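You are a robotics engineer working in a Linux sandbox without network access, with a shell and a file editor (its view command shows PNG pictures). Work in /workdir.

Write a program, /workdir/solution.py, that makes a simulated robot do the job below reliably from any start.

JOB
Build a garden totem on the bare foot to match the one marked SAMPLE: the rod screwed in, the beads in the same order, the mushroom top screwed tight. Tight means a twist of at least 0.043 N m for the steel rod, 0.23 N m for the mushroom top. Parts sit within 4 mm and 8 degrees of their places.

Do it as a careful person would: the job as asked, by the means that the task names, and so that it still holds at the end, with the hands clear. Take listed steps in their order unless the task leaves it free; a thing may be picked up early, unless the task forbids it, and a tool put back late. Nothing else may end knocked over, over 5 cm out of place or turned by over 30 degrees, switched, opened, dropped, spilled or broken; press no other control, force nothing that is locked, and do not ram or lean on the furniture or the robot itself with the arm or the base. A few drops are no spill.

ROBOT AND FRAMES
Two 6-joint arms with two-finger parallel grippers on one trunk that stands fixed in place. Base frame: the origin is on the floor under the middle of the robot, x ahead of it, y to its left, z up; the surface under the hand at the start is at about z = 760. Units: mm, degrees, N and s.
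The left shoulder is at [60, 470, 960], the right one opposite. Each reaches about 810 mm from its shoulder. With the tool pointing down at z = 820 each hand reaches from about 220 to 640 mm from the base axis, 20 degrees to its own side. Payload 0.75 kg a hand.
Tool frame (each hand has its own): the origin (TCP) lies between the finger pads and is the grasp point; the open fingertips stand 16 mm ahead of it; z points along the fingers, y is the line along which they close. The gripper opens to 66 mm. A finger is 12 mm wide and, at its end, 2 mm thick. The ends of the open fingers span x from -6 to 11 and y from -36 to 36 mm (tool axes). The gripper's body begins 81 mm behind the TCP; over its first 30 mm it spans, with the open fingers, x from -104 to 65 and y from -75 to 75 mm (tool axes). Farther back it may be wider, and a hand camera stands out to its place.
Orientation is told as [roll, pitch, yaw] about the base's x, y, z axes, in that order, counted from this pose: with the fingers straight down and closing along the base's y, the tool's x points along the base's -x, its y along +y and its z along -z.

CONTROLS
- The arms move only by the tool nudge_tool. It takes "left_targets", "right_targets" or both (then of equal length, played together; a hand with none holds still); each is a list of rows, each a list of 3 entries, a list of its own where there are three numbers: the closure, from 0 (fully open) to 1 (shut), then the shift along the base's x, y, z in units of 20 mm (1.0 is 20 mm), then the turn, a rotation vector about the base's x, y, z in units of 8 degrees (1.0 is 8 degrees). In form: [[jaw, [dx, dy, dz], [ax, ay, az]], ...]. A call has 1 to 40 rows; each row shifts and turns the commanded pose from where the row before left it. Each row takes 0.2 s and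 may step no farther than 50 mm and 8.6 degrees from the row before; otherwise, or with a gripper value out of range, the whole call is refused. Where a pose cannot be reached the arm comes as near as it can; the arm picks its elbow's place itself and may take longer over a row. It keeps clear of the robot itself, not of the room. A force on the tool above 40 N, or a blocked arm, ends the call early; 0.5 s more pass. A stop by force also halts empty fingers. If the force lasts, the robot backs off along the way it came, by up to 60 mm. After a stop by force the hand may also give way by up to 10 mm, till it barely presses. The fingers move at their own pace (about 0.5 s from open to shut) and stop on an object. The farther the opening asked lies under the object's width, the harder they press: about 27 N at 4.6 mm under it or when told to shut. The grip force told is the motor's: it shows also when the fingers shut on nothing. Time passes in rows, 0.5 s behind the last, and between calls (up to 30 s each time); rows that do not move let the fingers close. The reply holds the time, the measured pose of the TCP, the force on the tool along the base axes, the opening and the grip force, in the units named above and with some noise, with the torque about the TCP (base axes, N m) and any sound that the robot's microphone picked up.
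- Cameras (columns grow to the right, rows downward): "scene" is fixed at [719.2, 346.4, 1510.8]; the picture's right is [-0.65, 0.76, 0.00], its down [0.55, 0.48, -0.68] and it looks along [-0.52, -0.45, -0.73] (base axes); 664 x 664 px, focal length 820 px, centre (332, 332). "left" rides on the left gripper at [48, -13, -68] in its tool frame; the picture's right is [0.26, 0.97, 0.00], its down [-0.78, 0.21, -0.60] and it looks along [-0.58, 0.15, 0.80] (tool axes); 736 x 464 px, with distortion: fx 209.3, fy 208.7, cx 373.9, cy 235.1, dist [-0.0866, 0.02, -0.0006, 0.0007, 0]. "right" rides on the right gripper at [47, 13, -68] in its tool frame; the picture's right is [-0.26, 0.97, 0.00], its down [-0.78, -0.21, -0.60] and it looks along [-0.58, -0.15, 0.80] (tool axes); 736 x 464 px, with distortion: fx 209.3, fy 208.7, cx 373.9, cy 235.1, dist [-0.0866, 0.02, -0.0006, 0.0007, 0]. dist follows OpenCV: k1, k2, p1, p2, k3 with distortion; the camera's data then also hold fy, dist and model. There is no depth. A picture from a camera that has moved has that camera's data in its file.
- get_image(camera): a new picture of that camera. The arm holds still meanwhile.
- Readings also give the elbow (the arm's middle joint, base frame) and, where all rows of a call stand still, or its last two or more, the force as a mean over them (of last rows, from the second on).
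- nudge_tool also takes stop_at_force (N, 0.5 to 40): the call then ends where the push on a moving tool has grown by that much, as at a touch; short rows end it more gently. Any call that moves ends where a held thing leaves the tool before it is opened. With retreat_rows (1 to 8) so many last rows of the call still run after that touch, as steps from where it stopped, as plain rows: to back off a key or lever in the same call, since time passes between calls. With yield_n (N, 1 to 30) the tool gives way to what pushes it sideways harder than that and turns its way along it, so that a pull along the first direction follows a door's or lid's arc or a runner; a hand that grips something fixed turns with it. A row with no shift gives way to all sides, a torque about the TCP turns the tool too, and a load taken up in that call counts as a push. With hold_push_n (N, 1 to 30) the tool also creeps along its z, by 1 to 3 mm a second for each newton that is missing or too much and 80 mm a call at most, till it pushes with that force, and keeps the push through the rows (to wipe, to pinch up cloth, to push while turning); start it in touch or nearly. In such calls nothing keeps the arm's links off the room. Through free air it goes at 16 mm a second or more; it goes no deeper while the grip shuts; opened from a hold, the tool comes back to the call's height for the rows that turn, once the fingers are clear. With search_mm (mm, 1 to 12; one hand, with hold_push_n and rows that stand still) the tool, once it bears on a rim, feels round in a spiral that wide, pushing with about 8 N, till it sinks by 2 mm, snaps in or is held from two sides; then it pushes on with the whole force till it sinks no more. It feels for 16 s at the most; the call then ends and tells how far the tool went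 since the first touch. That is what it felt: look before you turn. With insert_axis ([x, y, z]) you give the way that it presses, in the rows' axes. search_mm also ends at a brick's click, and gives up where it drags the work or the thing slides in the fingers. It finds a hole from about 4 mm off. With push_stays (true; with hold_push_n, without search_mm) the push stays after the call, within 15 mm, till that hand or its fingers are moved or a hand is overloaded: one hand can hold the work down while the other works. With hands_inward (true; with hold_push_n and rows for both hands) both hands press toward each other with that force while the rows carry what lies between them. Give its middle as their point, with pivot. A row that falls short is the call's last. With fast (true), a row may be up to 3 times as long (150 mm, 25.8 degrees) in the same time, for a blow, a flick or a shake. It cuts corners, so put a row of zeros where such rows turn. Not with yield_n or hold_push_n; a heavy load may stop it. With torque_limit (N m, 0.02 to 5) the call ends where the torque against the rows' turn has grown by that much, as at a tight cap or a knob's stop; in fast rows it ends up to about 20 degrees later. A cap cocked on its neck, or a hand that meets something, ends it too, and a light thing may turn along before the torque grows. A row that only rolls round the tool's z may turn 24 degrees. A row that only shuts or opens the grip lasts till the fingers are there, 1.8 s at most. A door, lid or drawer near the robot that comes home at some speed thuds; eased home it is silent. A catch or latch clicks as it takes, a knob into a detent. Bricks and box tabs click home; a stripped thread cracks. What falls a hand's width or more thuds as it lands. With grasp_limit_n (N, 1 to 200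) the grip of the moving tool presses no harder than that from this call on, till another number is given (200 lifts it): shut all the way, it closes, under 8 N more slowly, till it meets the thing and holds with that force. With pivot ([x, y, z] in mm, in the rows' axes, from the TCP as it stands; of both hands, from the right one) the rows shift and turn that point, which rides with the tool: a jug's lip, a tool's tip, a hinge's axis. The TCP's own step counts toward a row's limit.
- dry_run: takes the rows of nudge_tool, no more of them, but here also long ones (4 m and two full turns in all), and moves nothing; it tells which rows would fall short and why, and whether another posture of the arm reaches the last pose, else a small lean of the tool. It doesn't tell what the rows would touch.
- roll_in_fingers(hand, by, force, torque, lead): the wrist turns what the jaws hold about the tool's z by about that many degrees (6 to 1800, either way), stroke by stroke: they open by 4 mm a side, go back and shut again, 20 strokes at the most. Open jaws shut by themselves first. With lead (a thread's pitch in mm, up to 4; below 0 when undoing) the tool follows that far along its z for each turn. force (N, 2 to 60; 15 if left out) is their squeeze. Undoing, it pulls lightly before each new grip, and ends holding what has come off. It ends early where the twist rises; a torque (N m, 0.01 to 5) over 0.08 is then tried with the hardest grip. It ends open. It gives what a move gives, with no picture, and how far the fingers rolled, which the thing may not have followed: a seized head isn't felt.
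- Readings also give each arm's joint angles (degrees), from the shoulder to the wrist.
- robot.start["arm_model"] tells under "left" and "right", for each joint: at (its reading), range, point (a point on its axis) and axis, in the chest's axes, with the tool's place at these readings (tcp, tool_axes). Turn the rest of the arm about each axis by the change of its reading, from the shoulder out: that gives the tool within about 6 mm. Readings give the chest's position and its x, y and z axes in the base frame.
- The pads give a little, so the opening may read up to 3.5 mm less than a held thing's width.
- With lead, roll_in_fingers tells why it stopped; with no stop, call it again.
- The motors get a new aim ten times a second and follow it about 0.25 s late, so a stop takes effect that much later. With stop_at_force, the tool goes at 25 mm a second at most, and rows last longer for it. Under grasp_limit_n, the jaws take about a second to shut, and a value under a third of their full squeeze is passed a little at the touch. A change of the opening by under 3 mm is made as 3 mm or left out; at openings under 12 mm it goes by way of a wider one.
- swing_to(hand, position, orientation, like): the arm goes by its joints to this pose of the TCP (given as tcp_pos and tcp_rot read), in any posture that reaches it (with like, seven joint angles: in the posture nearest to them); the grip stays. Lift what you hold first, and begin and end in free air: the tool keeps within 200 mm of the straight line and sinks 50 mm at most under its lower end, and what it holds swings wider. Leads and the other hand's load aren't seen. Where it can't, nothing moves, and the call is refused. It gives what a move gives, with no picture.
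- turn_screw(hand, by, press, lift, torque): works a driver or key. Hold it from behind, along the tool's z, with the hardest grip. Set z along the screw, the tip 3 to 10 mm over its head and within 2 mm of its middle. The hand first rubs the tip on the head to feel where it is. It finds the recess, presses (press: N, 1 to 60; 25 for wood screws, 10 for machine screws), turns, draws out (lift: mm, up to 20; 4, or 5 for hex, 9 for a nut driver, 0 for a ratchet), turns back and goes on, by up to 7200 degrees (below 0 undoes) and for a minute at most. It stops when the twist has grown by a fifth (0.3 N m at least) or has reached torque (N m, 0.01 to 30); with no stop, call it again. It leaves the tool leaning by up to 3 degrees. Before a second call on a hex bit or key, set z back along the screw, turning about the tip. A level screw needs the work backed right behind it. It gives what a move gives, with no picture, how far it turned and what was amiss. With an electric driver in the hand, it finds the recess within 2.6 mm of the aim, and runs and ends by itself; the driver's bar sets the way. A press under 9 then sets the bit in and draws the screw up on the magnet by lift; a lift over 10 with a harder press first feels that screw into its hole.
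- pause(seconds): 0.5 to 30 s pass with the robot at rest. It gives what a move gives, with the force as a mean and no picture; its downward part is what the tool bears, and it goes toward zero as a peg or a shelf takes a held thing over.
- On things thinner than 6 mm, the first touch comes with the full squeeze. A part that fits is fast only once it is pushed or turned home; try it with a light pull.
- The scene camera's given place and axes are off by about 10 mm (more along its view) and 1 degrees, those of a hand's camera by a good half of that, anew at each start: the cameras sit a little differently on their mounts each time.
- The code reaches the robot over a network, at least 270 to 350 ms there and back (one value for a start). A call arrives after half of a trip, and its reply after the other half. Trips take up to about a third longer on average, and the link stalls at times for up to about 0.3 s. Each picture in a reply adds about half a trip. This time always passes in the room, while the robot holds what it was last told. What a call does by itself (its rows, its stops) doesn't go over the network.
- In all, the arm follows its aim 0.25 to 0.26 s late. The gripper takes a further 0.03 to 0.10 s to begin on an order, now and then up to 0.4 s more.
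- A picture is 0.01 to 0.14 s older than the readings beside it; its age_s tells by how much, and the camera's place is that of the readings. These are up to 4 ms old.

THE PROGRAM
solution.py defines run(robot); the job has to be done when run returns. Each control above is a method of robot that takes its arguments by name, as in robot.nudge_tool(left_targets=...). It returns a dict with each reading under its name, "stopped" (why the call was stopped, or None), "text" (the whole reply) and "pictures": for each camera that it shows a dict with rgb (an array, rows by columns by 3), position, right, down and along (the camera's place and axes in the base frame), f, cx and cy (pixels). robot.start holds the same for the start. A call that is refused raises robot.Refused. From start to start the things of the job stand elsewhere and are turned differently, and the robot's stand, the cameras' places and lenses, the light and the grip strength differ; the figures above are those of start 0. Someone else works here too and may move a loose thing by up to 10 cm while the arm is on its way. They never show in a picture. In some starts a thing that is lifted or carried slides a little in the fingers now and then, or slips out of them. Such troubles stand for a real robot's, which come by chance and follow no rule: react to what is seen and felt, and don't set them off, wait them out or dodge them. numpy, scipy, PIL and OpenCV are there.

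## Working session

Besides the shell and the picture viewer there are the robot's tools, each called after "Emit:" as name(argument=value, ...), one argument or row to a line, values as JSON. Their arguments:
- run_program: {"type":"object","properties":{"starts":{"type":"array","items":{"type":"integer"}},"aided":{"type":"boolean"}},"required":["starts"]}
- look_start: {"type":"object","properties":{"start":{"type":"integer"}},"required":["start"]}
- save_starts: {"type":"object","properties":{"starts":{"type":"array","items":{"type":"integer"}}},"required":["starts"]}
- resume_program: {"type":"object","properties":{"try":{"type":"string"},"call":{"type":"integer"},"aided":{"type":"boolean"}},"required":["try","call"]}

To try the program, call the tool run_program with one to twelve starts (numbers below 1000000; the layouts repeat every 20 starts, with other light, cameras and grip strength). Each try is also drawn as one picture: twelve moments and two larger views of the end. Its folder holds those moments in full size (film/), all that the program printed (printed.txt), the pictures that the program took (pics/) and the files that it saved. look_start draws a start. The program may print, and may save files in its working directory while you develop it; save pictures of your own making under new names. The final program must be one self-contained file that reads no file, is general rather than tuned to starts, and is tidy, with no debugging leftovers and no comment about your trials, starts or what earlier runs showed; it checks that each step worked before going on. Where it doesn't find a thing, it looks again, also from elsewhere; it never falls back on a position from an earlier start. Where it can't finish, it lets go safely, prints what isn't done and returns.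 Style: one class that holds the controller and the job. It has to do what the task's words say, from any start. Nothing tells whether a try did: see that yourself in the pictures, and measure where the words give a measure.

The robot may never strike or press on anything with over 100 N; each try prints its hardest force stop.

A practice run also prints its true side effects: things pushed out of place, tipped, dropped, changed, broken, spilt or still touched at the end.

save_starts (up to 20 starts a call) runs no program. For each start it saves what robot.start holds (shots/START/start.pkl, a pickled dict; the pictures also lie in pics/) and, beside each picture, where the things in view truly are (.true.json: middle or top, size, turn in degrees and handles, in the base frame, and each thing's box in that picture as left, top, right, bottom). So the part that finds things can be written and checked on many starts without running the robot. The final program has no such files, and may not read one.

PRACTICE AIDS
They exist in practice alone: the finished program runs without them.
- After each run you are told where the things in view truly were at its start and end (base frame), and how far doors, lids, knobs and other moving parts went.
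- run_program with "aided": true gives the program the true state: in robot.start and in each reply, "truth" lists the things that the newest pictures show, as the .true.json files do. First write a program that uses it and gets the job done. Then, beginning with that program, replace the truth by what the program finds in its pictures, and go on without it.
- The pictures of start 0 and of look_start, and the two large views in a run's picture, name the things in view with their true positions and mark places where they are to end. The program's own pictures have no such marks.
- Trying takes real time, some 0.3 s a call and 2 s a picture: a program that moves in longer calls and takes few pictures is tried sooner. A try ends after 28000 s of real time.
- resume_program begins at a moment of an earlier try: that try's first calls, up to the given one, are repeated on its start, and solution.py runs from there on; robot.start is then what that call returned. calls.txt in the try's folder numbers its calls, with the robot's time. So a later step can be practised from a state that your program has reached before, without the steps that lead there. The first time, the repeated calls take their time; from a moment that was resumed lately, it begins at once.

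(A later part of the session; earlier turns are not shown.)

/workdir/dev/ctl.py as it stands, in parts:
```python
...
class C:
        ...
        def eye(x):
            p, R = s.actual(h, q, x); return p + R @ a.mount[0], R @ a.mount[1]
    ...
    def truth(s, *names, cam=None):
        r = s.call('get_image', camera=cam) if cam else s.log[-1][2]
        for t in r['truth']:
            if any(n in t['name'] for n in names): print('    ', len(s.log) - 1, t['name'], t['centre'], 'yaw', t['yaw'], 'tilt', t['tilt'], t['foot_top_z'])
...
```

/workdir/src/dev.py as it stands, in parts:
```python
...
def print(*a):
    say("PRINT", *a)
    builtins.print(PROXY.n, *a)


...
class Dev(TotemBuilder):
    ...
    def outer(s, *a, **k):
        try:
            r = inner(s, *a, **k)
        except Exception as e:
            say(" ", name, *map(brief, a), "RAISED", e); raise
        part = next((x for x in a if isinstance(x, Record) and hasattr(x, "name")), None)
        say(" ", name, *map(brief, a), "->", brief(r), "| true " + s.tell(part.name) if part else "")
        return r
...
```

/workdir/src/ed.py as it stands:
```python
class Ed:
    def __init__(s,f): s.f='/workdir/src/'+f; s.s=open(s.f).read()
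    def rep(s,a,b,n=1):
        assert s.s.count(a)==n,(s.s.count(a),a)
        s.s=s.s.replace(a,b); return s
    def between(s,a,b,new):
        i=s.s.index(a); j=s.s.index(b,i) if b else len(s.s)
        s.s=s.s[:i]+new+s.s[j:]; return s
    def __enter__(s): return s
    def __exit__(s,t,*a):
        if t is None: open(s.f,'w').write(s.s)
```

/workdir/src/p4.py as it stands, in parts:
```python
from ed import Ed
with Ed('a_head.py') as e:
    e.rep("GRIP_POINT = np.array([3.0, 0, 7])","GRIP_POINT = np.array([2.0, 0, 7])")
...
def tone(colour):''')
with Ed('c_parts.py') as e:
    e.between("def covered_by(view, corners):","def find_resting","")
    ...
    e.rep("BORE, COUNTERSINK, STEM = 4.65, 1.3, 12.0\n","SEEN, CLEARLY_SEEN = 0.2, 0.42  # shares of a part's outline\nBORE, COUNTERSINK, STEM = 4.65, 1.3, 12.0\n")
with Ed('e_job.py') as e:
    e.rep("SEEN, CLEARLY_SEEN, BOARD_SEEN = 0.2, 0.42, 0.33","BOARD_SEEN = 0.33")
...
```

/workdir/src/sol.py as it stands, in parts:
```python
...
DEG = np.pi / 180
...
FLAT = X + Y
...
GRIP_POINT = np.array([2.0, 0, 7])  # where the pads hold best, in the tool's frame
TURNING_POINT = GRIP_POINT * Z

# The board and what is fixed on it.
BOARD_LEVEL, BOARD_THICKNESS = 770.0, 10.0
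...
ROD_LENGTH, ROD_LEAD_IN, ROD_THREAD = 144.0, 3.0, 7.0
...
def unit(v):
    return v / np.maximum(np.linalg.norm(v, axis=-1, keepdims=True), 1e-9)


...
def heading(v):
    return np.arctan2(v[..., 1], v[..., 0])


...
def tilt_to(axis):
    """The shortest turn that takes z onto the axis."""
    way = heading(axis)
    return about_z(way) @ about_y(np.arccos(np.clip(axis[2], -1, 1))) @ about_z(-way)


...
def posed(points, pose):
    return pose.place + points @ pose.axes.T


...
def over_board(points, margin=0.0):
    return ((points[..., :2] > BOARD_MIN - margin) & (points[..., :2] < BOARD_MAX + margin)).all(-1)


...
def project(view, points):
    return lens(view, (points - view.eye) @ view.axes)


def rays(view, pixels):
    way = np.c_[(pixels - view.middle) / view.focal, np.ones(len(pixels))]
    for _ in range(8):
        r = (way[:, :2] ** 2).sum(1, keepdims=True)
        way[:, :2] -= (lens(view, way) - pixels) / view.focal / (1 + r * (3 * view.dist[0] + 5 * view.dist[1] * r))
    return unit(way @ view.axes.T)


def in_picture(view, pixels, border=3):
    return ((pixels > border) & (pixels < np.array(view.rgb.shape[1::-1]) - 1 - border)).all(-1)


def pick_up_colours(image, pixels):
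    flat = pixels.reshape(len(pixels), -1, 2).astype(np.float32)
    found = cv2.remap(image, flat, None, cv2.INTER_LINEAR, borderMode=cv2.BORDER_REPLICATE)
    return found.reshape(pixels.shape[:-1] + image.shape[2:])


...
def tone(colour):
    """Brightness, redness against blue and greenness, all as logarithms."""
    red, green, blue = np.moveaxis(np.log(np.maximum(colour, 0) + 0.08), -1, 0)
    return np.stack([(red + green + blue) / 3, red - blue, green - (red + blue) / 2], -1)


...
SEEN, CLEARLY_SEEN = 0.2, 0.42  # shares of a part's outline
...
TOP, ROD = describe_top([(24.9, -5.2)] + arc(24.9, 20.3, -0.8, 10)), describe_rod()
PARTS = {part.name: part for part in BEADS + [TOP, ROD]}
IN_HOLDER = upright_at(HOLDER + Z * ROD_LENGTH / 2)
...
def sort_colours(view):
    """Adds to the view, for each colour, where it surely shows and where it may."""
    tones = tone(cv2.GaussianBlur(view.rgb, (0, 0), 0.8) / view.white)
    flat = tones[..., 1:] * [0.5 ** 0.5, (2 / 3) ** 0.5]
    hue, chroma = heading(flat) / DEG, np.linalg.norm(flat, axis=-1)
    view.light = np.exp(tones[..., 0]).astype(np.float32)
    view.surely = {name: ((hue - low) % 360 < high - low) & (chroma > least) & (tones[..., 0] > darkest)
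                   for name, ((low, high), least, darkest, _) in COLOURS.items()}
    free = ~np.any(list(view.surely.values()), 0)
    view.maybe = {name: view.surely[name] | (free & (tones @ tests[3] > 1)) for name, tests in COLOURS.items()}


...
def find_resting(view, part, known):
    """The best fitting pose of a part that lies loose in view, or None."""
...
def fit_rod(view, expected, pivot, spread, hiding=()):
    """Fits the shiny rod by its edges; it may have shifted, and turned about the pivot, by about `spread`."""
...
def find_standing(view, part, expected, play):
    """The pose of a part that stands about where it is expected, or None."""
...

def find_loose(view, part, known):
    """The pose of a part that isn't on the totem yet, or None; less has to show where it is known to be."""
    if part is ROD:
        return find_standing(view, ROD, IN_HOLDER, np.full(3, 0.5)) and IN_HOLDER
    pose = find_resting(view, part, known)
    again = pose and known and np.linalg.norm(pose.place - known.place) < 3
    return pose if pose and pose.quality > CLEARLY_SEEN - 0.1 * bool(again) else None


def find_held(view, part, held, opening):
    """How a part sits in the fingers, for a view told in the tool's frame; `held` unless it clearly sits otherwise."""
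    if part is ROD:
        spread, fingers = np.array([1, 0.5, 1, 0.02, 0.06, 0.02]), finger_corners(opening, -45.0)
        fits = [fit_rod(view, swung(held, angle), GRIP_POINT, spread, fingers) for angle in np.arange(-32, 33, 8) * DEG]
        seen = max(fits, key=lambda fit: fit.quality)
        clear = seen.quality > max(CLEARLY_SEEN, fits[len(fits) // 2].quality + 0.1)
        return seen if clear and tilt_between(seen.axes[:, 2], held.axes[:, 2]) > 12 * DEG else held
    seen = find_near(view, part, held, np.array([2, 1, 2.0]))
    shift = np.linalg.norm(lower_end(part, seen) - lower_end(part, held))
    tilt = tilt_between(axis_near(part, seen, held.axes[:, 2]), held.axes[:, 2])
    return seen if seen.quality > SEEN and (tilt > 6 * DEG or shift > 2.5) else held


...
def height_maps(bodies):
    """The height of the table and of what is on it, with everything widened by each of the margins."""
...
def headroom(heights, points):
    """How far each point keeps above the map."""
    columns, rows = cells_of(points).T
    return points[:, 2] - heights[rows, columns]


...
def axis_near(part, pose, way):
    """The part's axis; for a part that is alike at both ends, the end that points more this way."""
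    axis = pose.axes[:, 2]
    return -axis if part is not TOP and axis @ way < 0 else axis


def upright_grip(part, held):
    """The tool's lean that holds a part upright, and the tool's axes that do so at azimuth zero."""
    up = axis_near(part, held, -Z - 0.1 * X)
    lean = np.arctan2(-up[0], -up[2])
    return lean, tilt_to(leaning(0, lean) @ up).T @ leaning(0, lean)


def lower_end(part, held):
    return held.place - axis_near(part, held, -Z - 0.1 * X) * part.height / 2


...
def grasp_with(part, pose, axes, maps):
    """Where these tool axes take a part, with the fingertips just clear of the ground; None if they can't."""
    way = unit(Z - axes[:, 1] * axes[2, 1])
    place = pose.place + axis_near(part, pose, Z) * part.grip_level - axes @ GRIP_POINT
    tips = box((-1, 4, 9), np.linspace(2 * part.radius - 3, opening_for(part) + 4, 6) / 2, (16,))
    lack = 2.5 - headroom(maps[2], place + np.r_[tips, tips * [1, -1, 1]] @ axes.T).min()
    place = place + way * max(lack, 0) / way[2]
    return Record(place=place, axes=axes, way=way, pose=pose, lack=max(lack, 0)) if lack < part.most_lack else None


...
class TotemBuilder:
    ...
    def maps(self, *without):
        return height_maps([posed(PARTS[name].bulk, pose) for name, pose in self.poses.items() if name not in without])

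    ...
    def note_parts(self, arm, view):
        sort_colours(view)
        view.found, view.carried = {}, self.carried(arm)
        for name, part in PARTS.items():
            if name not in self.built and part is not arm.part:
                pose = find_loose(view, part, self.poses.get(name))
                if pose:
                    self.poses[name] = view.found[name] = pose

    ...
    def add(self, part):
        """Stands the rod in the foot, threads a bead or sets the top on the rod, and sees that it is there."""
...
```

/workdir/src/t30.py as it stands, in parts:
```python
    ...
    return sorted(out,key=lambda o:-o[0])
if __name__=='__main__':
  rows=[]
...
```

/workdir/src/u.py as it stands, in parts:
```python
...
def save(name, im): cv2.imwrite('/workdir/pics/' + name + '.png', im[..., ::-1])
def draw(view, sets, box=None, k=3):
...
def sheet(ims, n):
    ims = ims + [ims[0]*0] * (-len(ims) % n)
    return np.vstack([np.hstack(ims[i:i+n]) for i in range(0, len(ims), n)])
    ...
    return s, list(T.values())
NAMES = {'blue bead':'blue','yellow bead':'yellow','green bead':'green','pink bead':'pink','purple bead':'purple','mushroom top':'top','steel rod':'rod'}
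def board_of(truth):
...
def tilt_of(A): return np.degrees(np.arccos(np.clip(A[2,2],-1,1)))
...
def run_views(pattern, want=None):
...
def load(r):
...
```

```bash
cd /workdir/src; cat > t42.py <<'E'
from u import *
import sys
def rest_rod(heights, spots):
    """The rod's middle and its direction when it is laid with its middle over each (x, y, heading)."""
    ways, reach = np.c_[np.cos(spots[:, 2]), np.sin(spots[:, 2]), np.zeros(len(spots))], np.linspace(4, ROD_LENGTH / 2, 9)
    ahead, behind = (np.stack([-headroom(heights, spots * FLAT + ways * far) for far in side * reach]) for side in (1, -1))
    slopes = ((ahead[:, None] - behind) / np.add.outer(reach, reach)[..., None]).reshape(-1, len(spots))
    levels = np.repeat(ahead, len(reach), 0) - slopes * np.repeat(reach, len(reach))[:, None]
    slope = np.take_along_axis(slopes, levels.argmax(0)[None], 0)
    return spots * FLAT + np.outer(levels.max(0) + ROD.radius, Z), unit(ways + slope.T * Z)

def guess_lying(view, heights):
    tones = tone(cv2.GaussianBlur(view.rgb, (0, 0), 1.2) / view.white)
    grey = (np.clip(-tones[..., 1], -0.6, -0.1) * (1) ).astype(np.float32)
    grey[tones[...,0]<-1.2]=-0.1
    thin = np.clip(cv2.morphologyEx(grey, cv2.MORPH_TOPHAT, np.ones((25, 25))) / 0.2, 0, 1) * ~np.any(list(view.surely.values()), 0)
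    thin = thin.astype(np.float32); view.thin=thin
    ways = rays(view, np.argwhere(thin > 0.7)[:, ::-1].astype(float))
    spots = view.eye - ways * view.eye[2] / np.minimum(ways[:, 2:], -0.01)
    spots, chance = spots[over_board(spots, 100)], np.random.default_rng(0)
    if len(spots) < 100: return None
    trials = chance.choice(spots, 8000) * FLAT + chance.uniform(0, np.pi, (8000, 1)) * Z
    for scatter in (8, 4, 4, 2, 1, 0):
        places, ways = rest_rod(heights, trials)
        pixels = project(view, places[:, None] + np.linspace(-70, 70, 24)[:, None] * ways[:, None])
        merit = (pick_up_colours(thin, pixels) * in_picture(view, pixels)).mean(1)
        best = trials[np.argsort(-merit)[:30]]
        trials = np.r_[best, chance.choice(best, 800) + chance.normal(size=(800, 3)) * scatter * [1.5, 1.5, 0.015]]
    k = merit.argmax()
    return Record(place=places[k], axes=tilt_to(ways[k]), merit=merit[k])

def heights_of(r):
    return height_maps([posed(PARTS[n].bulk, Record(**p)) for n,p in r.poses.items() if n!=ROD.name])[0]
if __name__=='__main__':
  R=run_views('0[23][04]*', lambda r: 'steel rod' in r.truth and r.truth['steel rod']['tilt']>30 and r.truth['steel rod']['age']==0 and not r.part and r.quality>.3)
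  ims=[]
  for r in R:
    if '024' in r.tag and r.n>(212 if '/17' in r.tag else 160): continue
    v=load(r); t=time.time(); g=guess_lying(v,heights_of(r)); T=r.truth['steel rod']
    if not g: print(r.tag,'none'); continue
    f=fit_rod(v,g,g.place,np.array([2,2,.5,.01,.01,.02]),v.carried)
    print(r.tag,'m%.2f q%.2f'%(g.merit,f.quality),g.place-T['p'],f.place-T['p'],'t%d/%d h%.1f'%(tilt_of(f.axes),T['tilt'],heading(f.axes[:,2])/DEG%180),'%.1fs'%(time.time()-t))
    if r.tag in sys.argv: ims+= [draw(v,[project(v,posed(np.linspace(-72,72,12)[:,None]*Z,f))],None,1),(v.thin[...,None]*255*np.ones(3)).astype(np.uint8)]
  if ims: save('lying',sheet(ims,2))
E
python3 t42.py 030/12:27 024/17:176 030/2:28
```

```text
020/3:394 m1.00 q0.30 [1.74 1.03 0.11] [0.71 1.83 0.08] t94/95 h77.5 0.1s
020/3:396 m1.00 q0.29 [2.09 1.72 0.11] [1.4  0.48 0.07] t94/95 h77.0 0.1s
020/3:398 m0.95 q0.25 [ -12.72 -480.75    4.34] [ -13.55 -481.24    4.34] t89/95 h109.2 0.1s
020/3:400 m0.95 q0.15 [ -80.03 -520.41    1.13] [ -79.59 -521.43    1.21] t84/95 h22.4 0.1s
020/3:402 m0.89 q0.26 [  56.09 -448.41  196.04] [  59.03 -447.77  196.39] t90/95 h91.1 0.1s
020/3:404 m1.00 q0.36 [1.81 1.59 0.11] [0.43 1.16 0.05] t94/95 h78.1 0.1s
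020/3:406 m1.00 q0.00 [  57.69 -111.13    4.04] [  57.69 -111.13    4.04] t90/95 h143.8 0.1s
020/3:408 m0.95 q0.10 [ -74.77 -530.18   -5.96] [ -74.56 -531.86   -5.86] t90/95 h8.0 0.1s
020/3:411 m1.00 q0.08 [ -32.1  -534.87   -5.96] [ -32.   -534.06   -5.95] t89/95 h10.4 0.1s
020/3:414 m0.69 q0.16 [  -1.37 -371.23   32.46] [  -2.89 -370.79   32.44] t68/95 h83.6 0.1s
020/3:416 m0.73 q0.15 [ -36.77 -494.47   15.19] [ -34.89 -493.26   15.01] t73/95 h45.4 0.1s
020/3:419 m1.00 q0.14 [   8.1  -532.83   -5.96] [   7.39 -532.18   -5.95] t89/95 h13.0 0.1s
020/3:422 m0.88 q0.38 [-0.67 -0.83  0.58] [-0.42  1.12  0.55] t95/95 h78.4 0.1s
020/3:426 m1.00 q0.00 [  88.92 -490.75   20.09] [  88.92 -490.75   20.09] t70/95 h117.9 0.1s
020/3:428 m1.00 q0.53 [-0.37 -2.07  0.58] [-0.72 -0.75  0.59] t95/95 h78.1 0.1s
020/3:430 m1.00 q0.49 [1.4  2.7  0.11] [0.94 3.42 0.1 ] t94/95 h77.9 0.1s
020/3:432 m0.82 q0.33 [ -30.58 -464.34    4.34] [ -31.23 -464.41    4.32] t90/95 h91.4 0.1s
020/3:434 m0.90 q0.13 [ -82.86 -520.18    1.78] [ -81.56 -522.75    1.94] t83/95 h23.2 0.1s
020/3:436 m0.90 q0.25 [  34.3  -452.02  196.04] [  34.49 -453.49  196.32] t90/95 h31.9 0.1s
020/3:438 m1.00 q0.40 [ 0.57 -0.9   0.58] [-0.34 -1.3   0.55] t95/95 h78.5 0.1s
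020/3:440 m1.00 q0.38 [ 1.29 -0.97  0.58] [ 3.23 -1.48  0.64] t95/95 h77.3 0.1s
020/3:442 m0.94 q0.09 [ -76.42 -525.13   -0.96] [ -75.38 -526.18   -0.93] t86/95 h11.9 0.1s
020/3:445 m1.00 q0.48 [ -12.13 -523.12   -5.96] [ -11.81 -516.15   -5.78] t89/95 h179.8 0.1s
020/3:448 m0.70 q0.16 [  -1.   -370.32   32.46] [  -2.65 -370.27   32.49] t68/95 h83.8 0.1s
020/3:450 m0.73 q0.15 [ -36.85 -494.9    15.19] [ -35.35 -493.69   15.04] t73/95 h44.6 0.1s
020/3:453 m1.00 q0.25 [   8.86 -545.64   -5.96] [   8.74 -547.08   -6.  ] t90/95 h179.0 0.1s
020/3:456 m0.91 q0.52 [-0.16  3.66  0.11] [-0.48  2.83  0.09] t94/95 h78.2 0.1s
020/4:509 m0.93 q0.16 [-278.94 -229.03  -28.22] [-278.75 -229.26  -28.23] t83/90 h22.6 0.1s
020/4:511 m0.96 q0.21 [-92.09  33.08  67.04] [-92.85  28.89  67.  ] t144/90 h9.5 0.1s
020/4:513 m1.00 q0.17 [-338.4  -207.17  -35.96] [-335.02 -207.11  -36.08] t90/90 h88.2 0.1s
020/4:517 m0.92 q0.15 [-278.72 -228.62  -28.22] [-278.06 -229.36  -28.16] t83/90 h22.3 0.1s
020/4:519 m0.97 q0.21 [-91.88  32.75  67.04] [-92.56  28.49  67.01] t145/90 h7.5 0.1s
020/4:521 m1.00 q0.31 [-295.5  -222.28  -26.49] [-295.65 -221.69  -26.53] t82/90 h10.8 0.1s
020/4:525 m0.93 q0.14 [-278.42 -228.35  -28.22] [-276.88 -229.01  -28.2 ] t83/90 h22.4 0.1s
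020/4:527 m0.94 q0.19 [-91.19  33.94  67.04] [-92.6   29.82  66.92] t144/90 h13.3 0.1s
020/4:529 m1.00 q0.17 [-339.   -211.66  -35.96] [-336.88 -211.61  -36.04] t90/90 h89.6 0.1s
024/17:174 m1.00 q0.63 [ 0.07 -0.34  0.04] [ 2.13 -0.91  0.05] t89/90 h143.5 0.1s
024/17:176 m1.00 q0.50 [ 2.46 -1.96  0.04] [ 1.29 -2.41  0.01] t89/90 h143.0 0.1s
024/17:178 m0.97 q0.35 [  37.76 -348.15    0.34] [  38.39 -349.34    0.39] t89/90 h107.1 0.1s
024/17:180 m0.95 q0.30 [  -2.38 -371.52    9.94] [  -2.44 -372.39   10.01] t74/90 h24.5 0.1s
024/17:182 m1.00 q0.59 [-0.19  0.03  0.04] [-0.12 -0.57  0.05] t89/90 h143.7 0.1s
024/17:184 m0.96 q0.00 [ 214.01 -103.58   -9.96] [ 214.01 -103.58   -9.96] t90/90 h83.3 0.1s
024/17:186 m0.98 q0.00 [83.43 47.31 22.38] [83.43 47.31 22.38] t70/90 h148.8 0.1s
024/17:188 m1.00 q0.00 [ 218.38 -414.74   -9.96] [ 218.38 -414.74   -9.96] t90/90 h126.7 0.1s
024/17:191 m1.00 q0.17 [  10.48 -393.31   -9.96] [  10.25 -386.33   -9.81] t89/90 h175.4 0.1s
024/17:194 m0.92 q0.11 [ 270.08 -436.6    -9.96] [ 271.17 -437.19   -9.85] t90/90 h58.6 0.1s
024/17:196 m0.79 q0.00 [ 184.54 -355.43   91.04] [ 184.54 -355.43   91.04] t35/90 h156.9 0.1s
024/17:199 m0.99 q0.15 [  65.46 -397.37   -9.96] [  65.3  -394.44   -9.89] t90/90 h14.3 0.1s
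024/17:202 m0.85 q0.25 [ 25.61 -19.67   0.04] [ 27.98 -16.73  -0.11] t89/90 h141.3 0.1s
024/17:206 m0.95 q0.22 [ -26.41 -383.83   -2.22] [ -27.67 -380.79   -2.44] t84/90 h22.9 0.1s
024/17:208 m0.95 q0.05 [ -10.72 -375.71    4.04] [ -10.76 -375.19    3.99] t79/90 h16.3 0.1s
024/17:210 m0.95 q0.21 [ 286.65 -498.75   -9.96] [ 285.72 -499.99   -9.92] t89/90 h142.8 0.1s
024/17:212 m0.99 q0.28 [  29.39 -309.99   14.1 ] [  31.29 -310.6    14.15] t77/90 h80.5 0.1s
024/19:124 m1.00 q0.34 [ 0.66 -1.4   0.04] [ 0.98 -1.98  0.01] t90/90 h24.2 0.1s
024/19:126 m1.00 q0.33 [-0.78 -1.27  0.04] [-0.91 -1.99 -0.01] t90/90 h24.1 0.1s
024/19:128 m0.91 q0.34 [  57.85 -424.22    0.34] [  61.23 -424.3     0.47] t89/90 h102.8 0.1s
024/19:130 m0.81 q0.16 [   3.43 -457.89   -3.42] [   1.99 -461.24   -3.15] t84/90 h166.7 0.1s
024/19:132 m1.00 q0.33 [0.52 0.11 0.04] [1.18 0.15 0.06] t90/90 h24.8 0.1s
024/19:135 m1.00 q0.00 [  68.62 -365.33   17.18] [  68.62 -365.33   17.18] t76/90 h84.0 0.1s
024/19:137 m1.00 q0.08 [ -74.32 -230.72   -9.96] [ -71.51 -230.86   -9.99] t90/90 h87.5 0.1s
024/19:140 m0.84 q0.13 [  27.63 -452.33   -2.22] [  26.57 -447.83   -2.43] t96/90 h9.3 0.1s
024/19:142 m0.81 q0.21 [  51.5  -412.94    0.34] [  52.07 -412.61    0.36] t89/90 h76.2 0.1s
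024/19:145 m0.82 q0.50 [ 112.23 -172.89   18.04] [ 113.46 -172.66   18.01] t90/90 h0.6 0.1s
024/19:148 m0.81 q0.23 [  51.88 -410.82    0.34] [  49.34 -410.9     0.25] t90/90 h76.0 0.1s
024/19:151 m1.00 q0.13 [ -76.51 -256.68   -9.96] [ -73.33 -257.17  -10.01] t90/90 h80.9 0.1s
024/19:155 m1.00 q0.35 [  64.9  -353.7    18.38] [  63.72 -353.38   18.35] t75/90 h91.7 0.1s
024/19:157 m1.00 q0.00 [ -60.26 -422.16   16.44] [ -60.26 -422.16   16.44] t69/90 h84.2 0.1s
024/19:159 m1.00 q0.00 [ -43.66 -382.96   31.59] [ -43.66 -382.96   31.59] t60/90 h77.8 0.1s
030/0:26 m0.99 q0.59 [ 0.88 -3.4   0.04] [-1.93 -3.19 -0.01] t90/90 h84.3 0.1s
030/0:28 m0.98 q0.22 [ 174.77 -226.78   97.37] [ 174.17 -227.37   97.4 ] t33/90 h1.6 0.1s
030/0:31 m0.89 q0.25 [  94.46 -179.69   27.95] [  96.63 -182.62   27.99] t115/90 h14.3 0.1s
030/0:33 m1.00 q0.59 [-0.45  0.63  0.04] [-0.33 -0.01  0.01] t90/90 h84.4 0.1s
030/0:35 m1.00 q0.00 [ 29.04 224.84  24.79] [ 29.04 224.84  24.79] t115/90 h61.5 0.1s
030/0:38 m1.00 q0.51 [ 0.36 -1.83  0.04] [-0.3  -0.42 -0.04] t89/90 h84.6 0.1s
030/0:40 m0.99 q0.09 [295.57 197.52  -9.96] [296.06 197.19  -9.91] t89/90 h34.4 0.1s
030/0:42 m1.00 q0.00 [ 134.02 -309.76    9.94] [ 134.02 -309.76    9.94] t74/90 h114.7 0.1s
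030/10:24 m0.88 q0.36 [  3.07 -13.85   0.04] [  0.07 -14.09   0.01] t90/90 h93.6 0.1s
030/10:26 m0.98 q0.26 [ 198.18 -211.06   91.04] [ 197.5  -211.56   91.08] t35/90 h177.5 0.1s
030/10:29 m0.85 q0.30 [ 110.33 -157.94   27.95] [ 111.72 -161.41   27.96] t115/90 h16.4 0.1s
030/10:31 m1.00 q0.37 [-2.26  1.62  0.04] [-0.41  0.8  -0.  ] t90/90 h95.3 0.1s
030/10:33 m1.00 q0.42 [-0.38 -0.06  0.04] [-0.35 -0.95  0.02] t90/90 h95.7 0.1s
030/10:36 m1.00 q0.00 [  70.32 -165.9    15.98] [  70.32 -165.9    15.98] t77/90 h86.6 0.1s
030/10:38 m0.96 q0.29 [ 179.67 -177.2    91.04] [ 176.19 -178.66   90.95] t35/90 h168.8 0.1s
030/10:40 m0.96 q0.17 [  -6.2  -249.5    -2.22] [  -6.51 -248.68   -2.27] t83/90 h23.2 0.1s
030/12:27 m0.99 q0.35 [-1.59 -3.67 -0.4 ] [-1.03 -2.48 -0.41] t82/98 h70.6 0.1s
030/12:29 m0.86 q0.19 [ 160.52 -103.91   87.37] [ 158.26 -104.97   87.32] t33/98 h154.1 0.1s
030/12:31 m0.94 q0.29 [-2.39 -6.31 -0.96] [-0.94 -3.07 -0.96] t82/98 h70.8 0.1s
030/12:33 m1.00 q0.48 [-2.95 -3.92 -0.4 ] [-1.21 -3.01 -0.41] t82/98 h70.2 0.1s
030/12:35 m1.00 q0.41 [-0.97 -2.21 -0.4 ] [ 1.12 -1.74 -0.33] t82/98 h72.8 0.1s
030/12:37 m1.00 q0.09 [282.4  324.96 -19.96] [282.09 325.76 -19.99] t89/98 h30.7 0.1s
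030/12:39 m0.78 q0.19 [-148.02  304.97  -19.96] [-143.09  305.89  -19.98] t89/98 h82.1 0.1s
030/12:41 m0.95 q0.49 [-2.48 -3.67 -0.4 ] [-0.73 -0.78 -0.42] t82/98 h70.2 0.1s
030/2:28 m1.00 q0.40 [ 1.16 -3.08  0.04] [-1.   -3.52  0.06] t90/90 h58.3 0.1s
030/2:30 m0.97 q0.20 [173.08 -83.39  91.04] [170.33 -84.19  90.93] t35/90 h177.6 0.1s
030/2:32 m1.00 q0.53 [2.36 0.57 0.04] [-0.01  1.02 -0.03] t90/90 h59.4 0.1s
030/2:34 m1.00 q0.40 [0.53 0.88 0.04] [0.67 0.95 0.02] t89/90 h59.8 0.1s
030/2:36 m1.00 q0.45 [ 1.6  -2.58  0.04] [ 2.54 -2.75  0.06] t89/90 h59.7 0.1s
030/2:38 m0.92 q0.00 [179.39 -70.59  -9.96] [179.39 -70.59  -9.96] t90/90 h95.3 0.1s
030/2:40 m1.00 q0.20 [278.65 370.92  -9.96] [275.19 373.79 -10.31] t89/90 h47.1 0.1s
030/2:42 m1.00 q0.52 [1.1  2.88 0.04] [-1.82  1.    0.05] t90/90 h59.6 0.1s
030/4:24 m0.98 q0.31 [11.61 -8.76  2.05] [10.99 -9.29  2.06] t103/102 h137.4 0.1s
030/4:26 m0.95 q0.24 [ 191.23 -190.06   76.04] [ 190.47 -189.86   75.95] t144/102 h174.9 0.1s
030/4:29 m0.95 q0.25 [-157.14  267.65  -24.96] [-157.16  267.26  -25.  ] t90/102 h169.2 0.1s
030/4:31 m1.00 q0.49 [-0.27  0.51  0.04] [-0.63  1.07  0.02] t101/102 h136.8 0.1s
030/4:33 m1.00 q0.61 [  6.83   1.16 -10.16] [  5.31   1.74 -10.21] t93/102 h140.8 0.1s
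030/4:36 m1.00 q0.22 [  7.39 -34.9  -14.96] [  9.03 -34.15 -15.05] t89/102 h125.2 0.1s
030/4:38 m1.00 q0.09 [305.39 261.97 -24.96] [303.74 263.84 -25.14] t89/102 h42.8 0.1s
030/4:40 m0.94 q0.38 [ -10.9  -238.18  -24.96] [  -9.53 -237.57  -25.04] t89/102 h1.0 0.1s
```

```bash
cd /workdir/src; python3 - <<'E'
from ed import *
with Ed('t42.py') as e:
    e.between("def guess_lying","def heights_of",'''def guess_lying(view, heights):
    tones = tone(cv2.GaussianBlur(view.rgb, (0, 0), 1.0) / view.white)
    grey = (np.clip((0.33 - np.abs(tones[..., 1])) / 0.13, 0, 1) * (tones[..., 0] > -1.2)).astype(np.float32); view.thin=grey
    ways = rays(view, np.argwhere(cv2.morphologyEx(grey, cv2.MORPH_TOPHAT, np.ones((21, 21))) > 0.7)[:, ::-1] * 1.0)
    spots = view.eye - ways * view.eye[2] / np.minimum(ways[:, 2:], -0.01)
    spots, chance = spots[over_board(spots, 100)], np.random.default_rng(0)
    if len(spots) < 100: return None
    trials = chance.choice(spots, 8000) * FLAT + chance.uniform(0, np.pi, (8000, 1)) * Z
    for scatter in (8, 4, 4, 2, 1, 0):
        places, ways = rest_rod(heights, trials)
        line = places[:, None] + np.r_[-78, np.linspace(-68, 68, 18), 78][:, None] * ways[:, None]
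        across = unit(np.cross(ways, places - view.eye))[:, None]
        left, middle, right = (pick_up_colours(grey, project(view, line + aside * across)) for aside in (-7.5, 0, 7.5))
        bar = middle * (1 - left) * (1 - right)
        merit = (bar[:, 1:-1].sum(1) - 2 * bar[:, [0, -1]].sum(1)) / 18 * in_picture(view, project(view, line)).all(1) * (np.abs(ways[:,2])<.35)* (places[:,2]<45)
        best = trials[np.argsort(-merit)[:30]]
        trials = np.r_[best, chance.choice(best, 800) + chance.normal(size=(800, 3)) * scatter * [1.5, 1.5, 0.015]]
    k = merit.argmax()
    return Record(place=places[k], axes=tilt_to(ways[k]), merit=merit[k])

''')
    e.rep("    print(r.tag,'m","    if g.merit>.5 or np.linalg.norm(g.place-T['p'])<30: print(r.tag,'m")
    e.rep("g.place-T['p'],f.place-T['p']","(g.place-T['p']).round(),(f.place-T['p']).round(1)")
    e.rep("    if not g: print(r.tag,'none'); continue","    if not g: continue")
E
python3 t42.py 030/12:27 024/17:176 030/2:28
```

```text
020/3:394 m0.95 q0.44 [ 1. -2.  1.] [-0.3 -1.1  0.5] t95/95 h78.3 0.1s
020/3:396 m1.00 q0.31 [3. 4. 0.] [2.3 3.9 0.1] t94/95 h76.8 0.1s
020/3:398 m0.74 q0.00 [ 137. -487.    8.] [ 136.6 -487.2    8. ] t78/95 h142.2 0.1s
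020/3:400 m1.00 q0.28 [214. -21.  -6.] [212.8 -20.3  -6. ] t89/95 h53.8 0.1s
020/3:402 m0.88 q0.00 [  -5. -570.   -1.] [  -4.9 -569.6   -0.6] t85/95 h111.0 0.1s
020/3:404 m0.80 q0.29 [4. 4. 0.] [1.1 2.4 0.1] t94/95 h78.3 0.1s
020/3:406 m0.88 q0.00 [126.  34.  -6.] [125.7  33.9  -6. ] t90/95 h174.9 0.1s
020/3:414 m0.99 q0.24 [212. -19.  -6.] [211.3 -19.4  -6. ] t89/95 h53.7 0.1s
020/3:419 m0.65 q0.00 [   7. -190.   21.] [   7.5 -190.1   21. ] t103/95 h101.1 0.1s
020/3:422 m0.69 q0.00 [152.  12.  -6.] [151.7  11.7  -6. ] t90/95 h86.5 0.1s
020/3:426 m0.83 q0.45 [205. -34.  -6.] [204.1 -31.   -5.9] t90/95 h53.5 0.1s
020/3:428 m0.94 q0.52 [ 2. -2.  1.] [-0.6 -1.1  0.6] t95/95 h78.0 0.1s
020/3:430 m0.98 q0.53 [ 1. -3.  1.] [-0.3 -2.1  0.5] t95/95 h77.9 0.1s
020/3:432 m0.51 q0.00 [ -46. -606.   -6.] [ -46.3 -606.1   -6. ] t90/95 h101.5 0.1s
020/3:434 m0.73 q0.21 [ -63. -589.   -6.] [ -65.6 -587.2   -6.1] t89/95 h44.2 0.1s
020/3:436 m0.99 q0.62 [215. -24.  -6.] [214.  -22.9  -6.1] t89/95 h54.5 0.1s
020/3:438 m0.83 q0.40 [ 2. -2.  1.] [-0.3 -1.5  0.5] t95/95 h78.3 0.1s
020/3:440 m0.87 q0.00 [  17. -188.   27.] [  16.8 -187.9   26.6] t73/95 h133.1 0.1s
020/3:448 m1.00 q0.29 [211. -21.  -6.] [210.7 -20.1  -6. ] t90/95 h54.4 0.1s
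020/3:453 m0.67 q0.00 [   3. -185.   20.] [   3.1 -185.2   20. ] t102/95 h104.3 0.1s
020/4:511 m0.66 q0.23 [ -8. 231. -36.] [ -7.7 231.  -36. ] t89/90 h55.4 0.1s
020/4:513 m0.51 q0.32 [-121. -214.  -10.] [-121.  -214.    -9.9] t70/90 h99.6 0.1s
020/4:519 m0.66 q0.41 [ -3. 238. -36.] [ -4.9 238.8 -36. ] t90/90 h55.0 0.1s
020/4:521 m0.52 q0.26 [-126. -181.    2.] [-127.3 -180.8    2.4] t70/90 h100.7 0.1s
020/4:527 m0.62 q0.32 [ -8. 229. -36.] [-10.3 230.9 -36. ] t89/90 h56.7 0.1s
024/17:174 m0.98 q0.59 [-1. -1.  0.] [ 0.9 -0.3  0.1] t90/90 h143.7 0.1s
024/17:176 m1.00 q0.36 [ 1. -1.  0.] [ 1.3 -0.8  0. ] t89/90 h144.2 0.1s
024/17:178 m0.72 q0.00 [ 106. -491.  -10.] [ 106.4 -490.9  -10. ] t90/90 h115.0 0.1s
024/17:180 m0.72 q0.45 [255.  95. -10.] [252.6  96.7 -10.1] t90/90 h53.9 0.1s
024/17:182 m1.00 q0.62 [-0.  1.  0.] [-0.4 -0.5  0. ] t90/90 h143.3 0.1s
024/17:184 m0.82 q0.25 [ 17. -13.   0.] [ 15.1 -12.1   0. ] t89/90 h142.5 0.1s
024/17:186 m0.82 q0.00 [180.  -8.  -4.] [179.8  -7.9  -3.9] t85/90 h147.9 0.1s
024/17:191 m0.55 q0.00 [-189.  -61.  -10.] [-188.7  -60.9  -10. ] t90/90 h134.9 0.1s
024/17:194 m0.91 q0.56 [260. 109. -10.] [260.1 109.2 -10. ] t89/90 h54.9 0.1s
024/17:202 m0.72 q0.40 [ 34. -26.   0.] [ 34.5 -25.7  -0. ] t89/90 h142.7 0.1s
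024/17:206 m0.77 q0.34 [255.  98. -10.] [254.2  98.7 -10. ] t90/90 h53.4 0.1s
024/17:208 m0.60 q0.35 [234.  71. -10.] [232.9  72.1 -10. ] t90/90 h53.1 0.1s
024/19:124 m1.00 q0.36 [2. 1. 0.] [ 2.1 -0.3  0. ] t90/90 h23.2 0.1s
024/19:126 m1.00 q0.30 [3. 2. 0.] [ 2.3 -0.4  0. ] t89/90 h24.0 0.1s
024/19:130 m0.63 q0.28 [ 123. -451.   16.] [ 124.6 -449.1   16.1] t70/90 h127.1 0.1s
024/19:132 m1.00 q0.33 [ 2. -0.  0.] [1.6 0.3 0.1] t90/90 h24.8 0.1s
024/19:135 m0.95 q0.44 [-3. -3.  0.] [-2.7 -1.5 -0. ] t89/90 h23.7 0.1s
024/19:137 m0.89 q0.68 [11.  7.  0.] [11.3  8.2  0. ] t90/90 h24.4 0.1s
024/19:151 m0.90 q0.63 [-4. -3.  0.] [-5.5 -1.5 -0. ] t90/90 h24.3 0.1s
024/19:155 m0.79 q0.00 [ 151. -481.   11.] [ 151.2 -481.5   11.2] t73/90 h98.6 0.1s
024/19:157 m0.91 q0.39 [ 5. -0.  0.] [1.2 2.7 0. ] t90/90 h26.5 0.1s
024/19:159 m0.91 q0.48 [12.  3.  0.] [10.   3.4  0. ] t89/90 h23.9 0.1s
030/0:26 m0.94 q0.36 [  0. -11.   0.] [ -0.4 -11.1   0.1] t90/90 h84.2 0.1s
030/0:28 m0.70 q0.53 [241. 184. -10.] [240.6 183.7 -10. ] t90/90 h53.4 0.1s
030/0:31 m0.68 q0.00 [-118.  291.   -1.] [-118.   291.3   -1.5] t96/90 h131.1 0.1s
030/0:33 m1.00 q0.58 [-0.  0.  0.] [-0.3  0.1  0. ] t90/90 h84.4 0.1s
030/0:35 m0.99 q0.62 [-0. -2.  0.] [-0.8 -1.6  0. ] t90/90 h84.4 0.1s
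030/0:38 m1.00 q0.44 [-0. -5.  0.] [-0.5 -3.1 -0. ] t90/90 h84.3 0.1s
030/0:40 m0.67 q0.00 [ 168. -183.   16.] [ 168.3 -183.5   16.1] t70/90 h126.0 0.1s
030/10:24 m0.82 q0.29 [  4. -28.   0.] [  0.9 -29.6   0. ] t89/90 h94.1 0.1s
030/10:26 m0.76 q0.00 [-149. -343.  -10.] [-149.2 -342.8  -10. ] t90/90 h33.2 0.1s
030/10:29 m0.52 q0.27 [  4. -19.   0.] [  4.  -18.8   0. ] t90/90 h92.3 0.1s
030/10:31 m1.00 q0.36 [-0.  4.  0.] [-0.5  1.4  0. ] t90/90 h95.4 0.1s
030/10:33 m0.97 q0.72 [-1. -3.  0.] [-1.4 -1.7  0. ] t89/90 h94.9 0.1s
030/10:36 m1.00 q0.56 [-0. -3.  0.] [-0.4 -1.5 -0.1] t90/90 h94.9 0.1s
030/10:38 m0.66 q0.45 [274. 227. -10.] [273.4 227.2 -10. ] t89/90 h55.2 0.1s
030/12:27 m0.94 q0.33 [ 0. -4. -1.] [-1.1 -2.2 -1. ] t83/98 h70.7 0.1s
030/12:29 m0.50 q0.26 [207. 285.  -5.] [207.  285.1  -5. ] t78/98 h152.7 0.1s
030/12:31 m0.91 q0.31 [ 2. -3. -1.] [-0.3 -2.7 -1. ] t82/98 h69.5 0.1s
030/12:33 m0.94 q0.50 [ 0. -3. -0.] [-0.3 -0.8 -0.5] t82/98 h70.2 0.1s
030/12:35 m0.93 q0.47 [-0. -6. -1.] [ 1.7 -6.6 -0.9] t82/98 h69.8 0.1s
030/12:37 m0.97 q0.72 [260. 351. -20.] [259.2 351.4 -20. ] t90/98 h53.3 0.1s
030/12:39 m0.86 q0.62 [259. 346. -20.] [258.7 346.9 -20. ] t90/98 h52.8 0.1s
030/12:41 m0.94 q0.49 [-1. -5. -1.] [-0.7 -0.9 -1. ] t82/98 h70.2 0.1s
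030/2:28 m1.00 q0.39 [-0. -4.  0.] [-1.6 -3.8  0. ] t89/90 h59.2 0.1s
030/2:30 m0.65 q0.00 [27.  6.  3.] [26.6  5.9  3.3] t87/90 h96.4 0.1s
030/2:32 m1.00 q0.47 [3. 3. 0.] [1.1 2.5 0.1] t90/90 h60.3 0.1s
030/2:34 m1.00 q0.40 [-0. -2.  0.] [-0.8 -2.2  0. ] t89/90 h59.4 0.1s
030/2:36 m1.00 q0.46 [ 1. -1.  0.] [ 3.  -1.7  0.1] t89/90 h59.6 0.1s
030/2:38 m0.73 q0.56 [255. 363. -10.] [254.3 362.7 -10. ] t90/90 h53.2 0.1s
030/2:40 m0.89 q0.00 [ -50. -144.   14.] [ -49.8 -144.3   14.5] t71/90 h85.3 0.1s
030/2:42 m1.00 q0.36 [1. 1. 0.] [-0.2  1.6  0. ] t90/90 h60.9 0.1s
030/4:24 m0.84 q0.30 [ 16. -14.   2.] [ 14.5 -12.9   2. ] t103/102 h135.7 0.1s
030/4:26 m0.57 q0.00 [  27. -167.   -3.] [  27.1 -167.5   -3.1] t75/102 h114.1 0.1s
030/4:29 m0.66 q0.56 [  5.   5. -10.] [  4.4   4.2 -10.2] t93/102 h142.0 0.1s
030/4:31 m0.99 q0.51 [  1.   2. -11.] [  2.5   1.5 -10.7] t93/102 h138.4 0.1s
030/4:33 m0.81 q0.60 [1. 0. 0.] [ 0.1 -0.1  0. ] t101/102 h137.1 0.1s
030/4:36 m0.94 q0.42 [-1.  1.  0.] [-0.3  0.9  0. ] t101/102 h136.7 0.1s
030/4:38 m0.60 q0.50 [272. 259. -25.] [270.4 259.7 -25.1] t89/102 h55.7 0.1s
```

```bash
cd /workdir/src; python3 - <<'E'
from ed import *
with Ed('c_parts.py') as e:
    e.between("def find_loose(","def find_held(",'''def rest_rod(heights, spots):
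    """The rod's middle and direction where it is laid with its middle over each (x, y, heading)."""
    ways, reach = np.c_[np.cos(spots[:, 2]), np.sin(spots[:, 2]), 0 * spots[:, 2]], np.linspace(4, ROD_LENGTH / 2, 9)
    ahead, behind = (np.stack([-headroom(heights, spots * FLAT + ways * far) for far in side * reach]) for side in (1, -1))
    slopes = (ahead[:, None] - behind) / np.add.outer(reach, reach)[..., None]
    levels = np.concatenate(behind + slopes * reach[:, None])
    slope = np.take_along_axis(np.concatenate(slopes), levels.argmax(0)[None], 0)
    return spots * FLAT + np.outer(levels.max(0) + ROD.radius, Z), unit(ways + slope.T * Z)


def find_fallen_rod(view, heights):
    """The pose of the rod where it lies as a grey bar on the warm wood or paper, or None."""
    ways = rays(view, np.argwhere(cv2.morphologyEx(view.grey, cv2.MORPH_TOPHAT, np.ones((21, 21))) > 0.7)[:, ::-1])
    spots, chance = view.eye - ways * view.eye[2] / np.minimum(ways[:, 2:], -0.01), np.random.default_rng(0)
    if over_board(spots, 70).sum() < 100:
        return None
    trials = chance.choice(spots[over_board(spots, 70)], 8000) * FLAT + chance.uniform(0, np.pi, (8000, 1)) * Z
    for scatter in (12, 6, 6, 3, 1.5, 0):
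        places, ways = rest_rod(heights, trials)
        line = places[:, None] + np.r_[-77, 77, np.linspace(-69, 69, 18)][:, None] * ways[:, None]
        across = 7.5 * unit(np.cross(ways, places - view.eye))[:, None]
        left, middle, right = (pick_up_colours(view.grey, project(view, line + side * across)) for side in (-1, 0, 1))
        merit = middle * (1 - left) * (1 - right) @ np.r_[-2, -2, np.ones(18)] / 18
        merit *= in_picture(view, project(view, line)).all(1) & (np.abs(ways[:, 2]) < 0.35) & over_board(places, 70)
        best = trials[np.argsort(-merit)[:30]]
        trials = np.r_[best, chance.choice(best, 800) + chance.normal(size=(800, 3)) * scatter * [1, 1, 0.01]]
    return Record(place=places[merit.argmax()], axes=tilt_to(ways[merit.argmax()]), merit=merit.max()) if merit.max() > THRESH else None
THRESH = 0.85


def find_loose(view, part, known, maps):
    """The pose of a part that isn't on the totem yet, or None; less has to show where it is known to be."""
    if part is ROD:
        if find_standing(view, ROD, IN_HOLDER, np.full(3, 0.5)):
            return IN_HOLDER
        return None if known is IN_HOLDER else find_fallen_rod(view, maps(ROD.name)[0])
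    pose = find_resting(view, part, known)
    again = pose and known and np.linalg.norm(pose.place - known.place) < 3
    return pose if pose and pose.quality > CLEARLY_SEEN - 0.1 * bool(again) else None


''')
    e.rep('''    view.light = np.exp(tones[..., 0]).astype(np.float32)
''','''    view.light = np.exp(tones[..., 0]).astype(np.float32)
    view.grey = np.clip((0.33 - np.abs(tones[..., 1])) / 0.13, 0, 1).astype(np.float32)
''')
with Ed('e_job.py') as e:
    e.rep("find_loose(view, part, self.poses.get(name))","find_loose(view, part, self.poses.get(name), self.maps)")
with Ed('d_room.py') as e:
    e.rep("axis_near(part, pose, Z) * part.grip_level","axis_near(part, pose, axes @ BACKWARD) * part.grip_level")
    e.rep("up = axis_near(part, held, -Z - 0.1 * X)","up = axis_near(part, held, BACKWARD)")
    e.rep("axis_near(part, held, -Z - 0.1 * X) * part.height","axis_near(part, held, BACKWARD) * part.height")
with Ed('a_head.py') as e:
    e.rep("TURNING_POINT = GRIP_POINT * Z\n","TURNING_POINT = GRIP_POINT * Z\nBACKWARD = -Z - 0.1 * X  # in the tool's frame, toward the upper end of a held part\n")
E
python3 mk.py; cat > t43.py <<'E'
from u import *
import sol,sys
sol.THRESH=0.6
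def heights_of(r):
    return height_maps([posed(PARTS[n].bulk, Record(**p)) for n,p in r.poses.items() if n!=ROD.name])[0]
R=run_views('0[23][04]*', lambda r: 'steel rod' in r.truth and r.truth['steel rod']['tilt']>30 and r.truth['steel rod']['age']==0 and not r.part and r.quality>.3)
good=[];bad=[]
for r in R:
    if '024' in r.tag and r.n>(212 if '/17' in r.tag else 160): continue
    g=find_fallen_rod(load(r),heights_of(r)); T=r.truth['steel rod']
    if g: (good if np.linalg.norm(g.place-T['p'])<40 else bad).append('%s m%.2f %s'%(r.tag,g.merit,(g.place-T['p']).round()))
print(*good,sep='; '); print('BAD',*bad,sep='; ')
R=run_views('0[23][590]*', lambda r: 'steel rod' in r.truth and r.truth['steel rod']['tilt']<30 and r.quality>.3 and r.eye[2]>150 and len(r.built)<2)[::2]
print(len(R))
for r in R:
    g=find_fallen_rod(load(r),heights_of(r))
    if g and g.merit>.7: print(r.tag,'m%.2f'%g.merit,g.place.round(),g.axes[:,2])
E
python3 t43.py
```

```text
020/3:394 m0.95 [ 1. -2.  1.]; 020/3:396 m1.00 [3. 3. 0.]; 020/3:404 m0.80 [ 2. -2.  1.]; 020/3:428 m0.94 [ 3. -1.  1.]; 020/3:430 m0.98 [2. 1. 0.]; 020/3:438 m0.84 [ 2. -1.  1.]; 020/3:440 m0.79 [ 1. -3.  1.]; 024/17:174 m0.99 [-1. -1.  0.]; 024/17:176 m1.00 [ 2. -2.  0.]; 024/17:182 m1.00 [1. 1. 0.]; 024/17:184 m0.81 [ 15. -12.   0.]; 024/17:202 m0.72 [ 31. -23.   0.]; 024/19:124 m1.00 [2. 0. 0.]; 024/19:126 m1.00 [2. 2. 0.]; 024/19:132 m1.00 [2. 1. 0.]; 024/19:135 m0.95 [-3. -3.  0.]; 024/19:137 m0.89 [11.  8.  0.]; 024/19:151 m0.84 [4. 1. 0.]; 024/19:157 m0.91 [7. 2. 0.]; 024/19:159 m0.90 [9. 2. 0.]; 030/0:26 m0.94 [ 0. -9.  0.]; 030/0:33 m1.00 [-1.  1.  0.]; 030/0:35 m1.00 [-0. -1.  0.]; 030/0:38 m1.00 [ 0. -3.  0.]; 030/10:24 m0.82 [  3. -28.   0.]; 030/10:31 m1.00 [-2. -1.  0.]; 030/10:33 m0.98 [-0. -2.  0.]; 030/10:36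 m1.00 [ 0. -2.  0.]; 030/12:27 m0.94 [-0. -4. -1.]; 030/12:31 m0.89 [ 2. -2. -0.]; 030/12:33 m0.94 [-0. -4. -1.]; 030/12:35 m0.92 [-0. -5. -1.]; 030/12:41 m0.92 [-0. -5. -1.]; 030/2:28 m1.00 [ 0. -4.  0.]; 030/2:32 m1.00 [ 1. -1.  0.]; 030/2:34 m1.00 [ 0. -2.  0.]; 030/2:36 m1.00 [ 1. -1.  0.]; 030/2:42 m1.00 [-0. -0.  0.]; 030/4:24 m0.84 [ 15. -13.   2.]; 030/4:29 m0.67 [ 1. -1.  0.]; 030/4:31 m1.00 [ 1. -1.  0.]; 030/4:33 m0.83 [-0.  1.  0.]; 030/4:36 m0.94 [-1. -0.  0.]
BAD; 020/3:402 m0.79 [-14. -41.  18.]; 020/3:436 m0.75 [-15. -39.  18.]; 024/19:130 m0.61 [ 124. -451.   16.]; 024/19:155 m0.84 [ 153. -482.   10.]; 030/10:38 m0.64 [ 183. -161.   14.]; 030/2:38 m0.66 [24. 67. 18.]
370
020/15:16 m0.76 [ 110. -246.   14.] [-0.62  0.74  0.27]
020/18:9 m0.88 [100.  84.   1.] [ 0.56  0.82 -0.09]
020/18:213 m0.70 [132. 113.  -1.] [ 0.76  0.65 -0.07]
020/5:18 m0.77 [112. -42.   1.] [ 0.94  0.34 -0.09]
020/5:135 m0.82 [ -14. -280.    9.] [0.09 0.98 0.2 ]
020/5:272 m0.87 [  -9. -270.   11.] [0.07 0.97 0.23]
025/19:12 m0.74 [  48. -238.   20.] [-0.68  0.65  0.34]
025/19:219 m0.85 [  41. -176.  196.] [-0.42  0.91  0.  ]
025/40:173 m0.73 [128. 101.  -1.] [-0.75  0.66  0.07]
025/40:177 m0.72 [128. 105.  -1.] [-0.72  0.69  0.07]
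025/46:14 m0.80 [  70. -111.   14.] [-0.92  0.28  0.27]
025/50:9 m0.83 [98. 84.  1.] [ 0.55  0.83 -0.09]
025/8:9 m0.74 [121. 118.  -6.] [0.52 0.86 0.  ]
029/19:222 m0.87 [  27. -274.   15.] [-0.19  0.94  0.28]
029/50:13 m0.79 [  38. -254.   17.] [-0.45  0.84  0.3 ]
029/62:150 m0.86 [ 114. -234.   14.] [-0.7   0.66  0.27]
029/65:14 m0.78 [ 121. -284.   -1.] [-0.55  0.83  0.07]
029/65:77 m0.71 [ -79. -269.   17.] [0.22 0.93 0.3 ]
029/65:160 m0.74 [ -76. -255.   20.] [0.24 0.91 0.34]
029/67:12 m0.79 [  28. -167.  196.] [-0.55  0.84  0.  ]
029/69:9 m0.78 [112. 125.  -1.] [ 0.5   0.86 -0.07]
029/71:9 m0.73 [72. 47. 14.] [ 0.55  0.79 -0.27]
029/71:77 m0.79 [  40. -290.   14.] [-0.11  0.96  0.27]
029/71:169 m0.92 [  17. -282.    9.] [-0.08  0.98  0.2 ]
029/73:65 m0.82 [  37. -171.  196.] [-0.26  0.97  0.  ]
029/73:76 m0.86 [ 143. -259.   -6.] [-0.46  0.89  0.  ]
029/73:203 m0.74 [ 144. -249.   -6.] [-0.45  0.89  0.  ]
029/74:74 m0.75 [  29. -284.   14.] [-0.06  0.96  0.27]
029/74:149 m0.73 [  32. -286.   14.] [-0.08  0.96  0.27]
029/76:74 m0.75 [ -31. -149.   20.] [0.12 0.97 0.21]
030/2:12 m0.89 [ 82. -72.  18.] [ 0.95  0.08 -0.31]
030/6:12 m0.83 [-101. -266.   18.] [0.43 0.84 0.32]
030/7:12 m0.71 [ 125. -218.    8.] [-0.71  0.68  0.19]
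```

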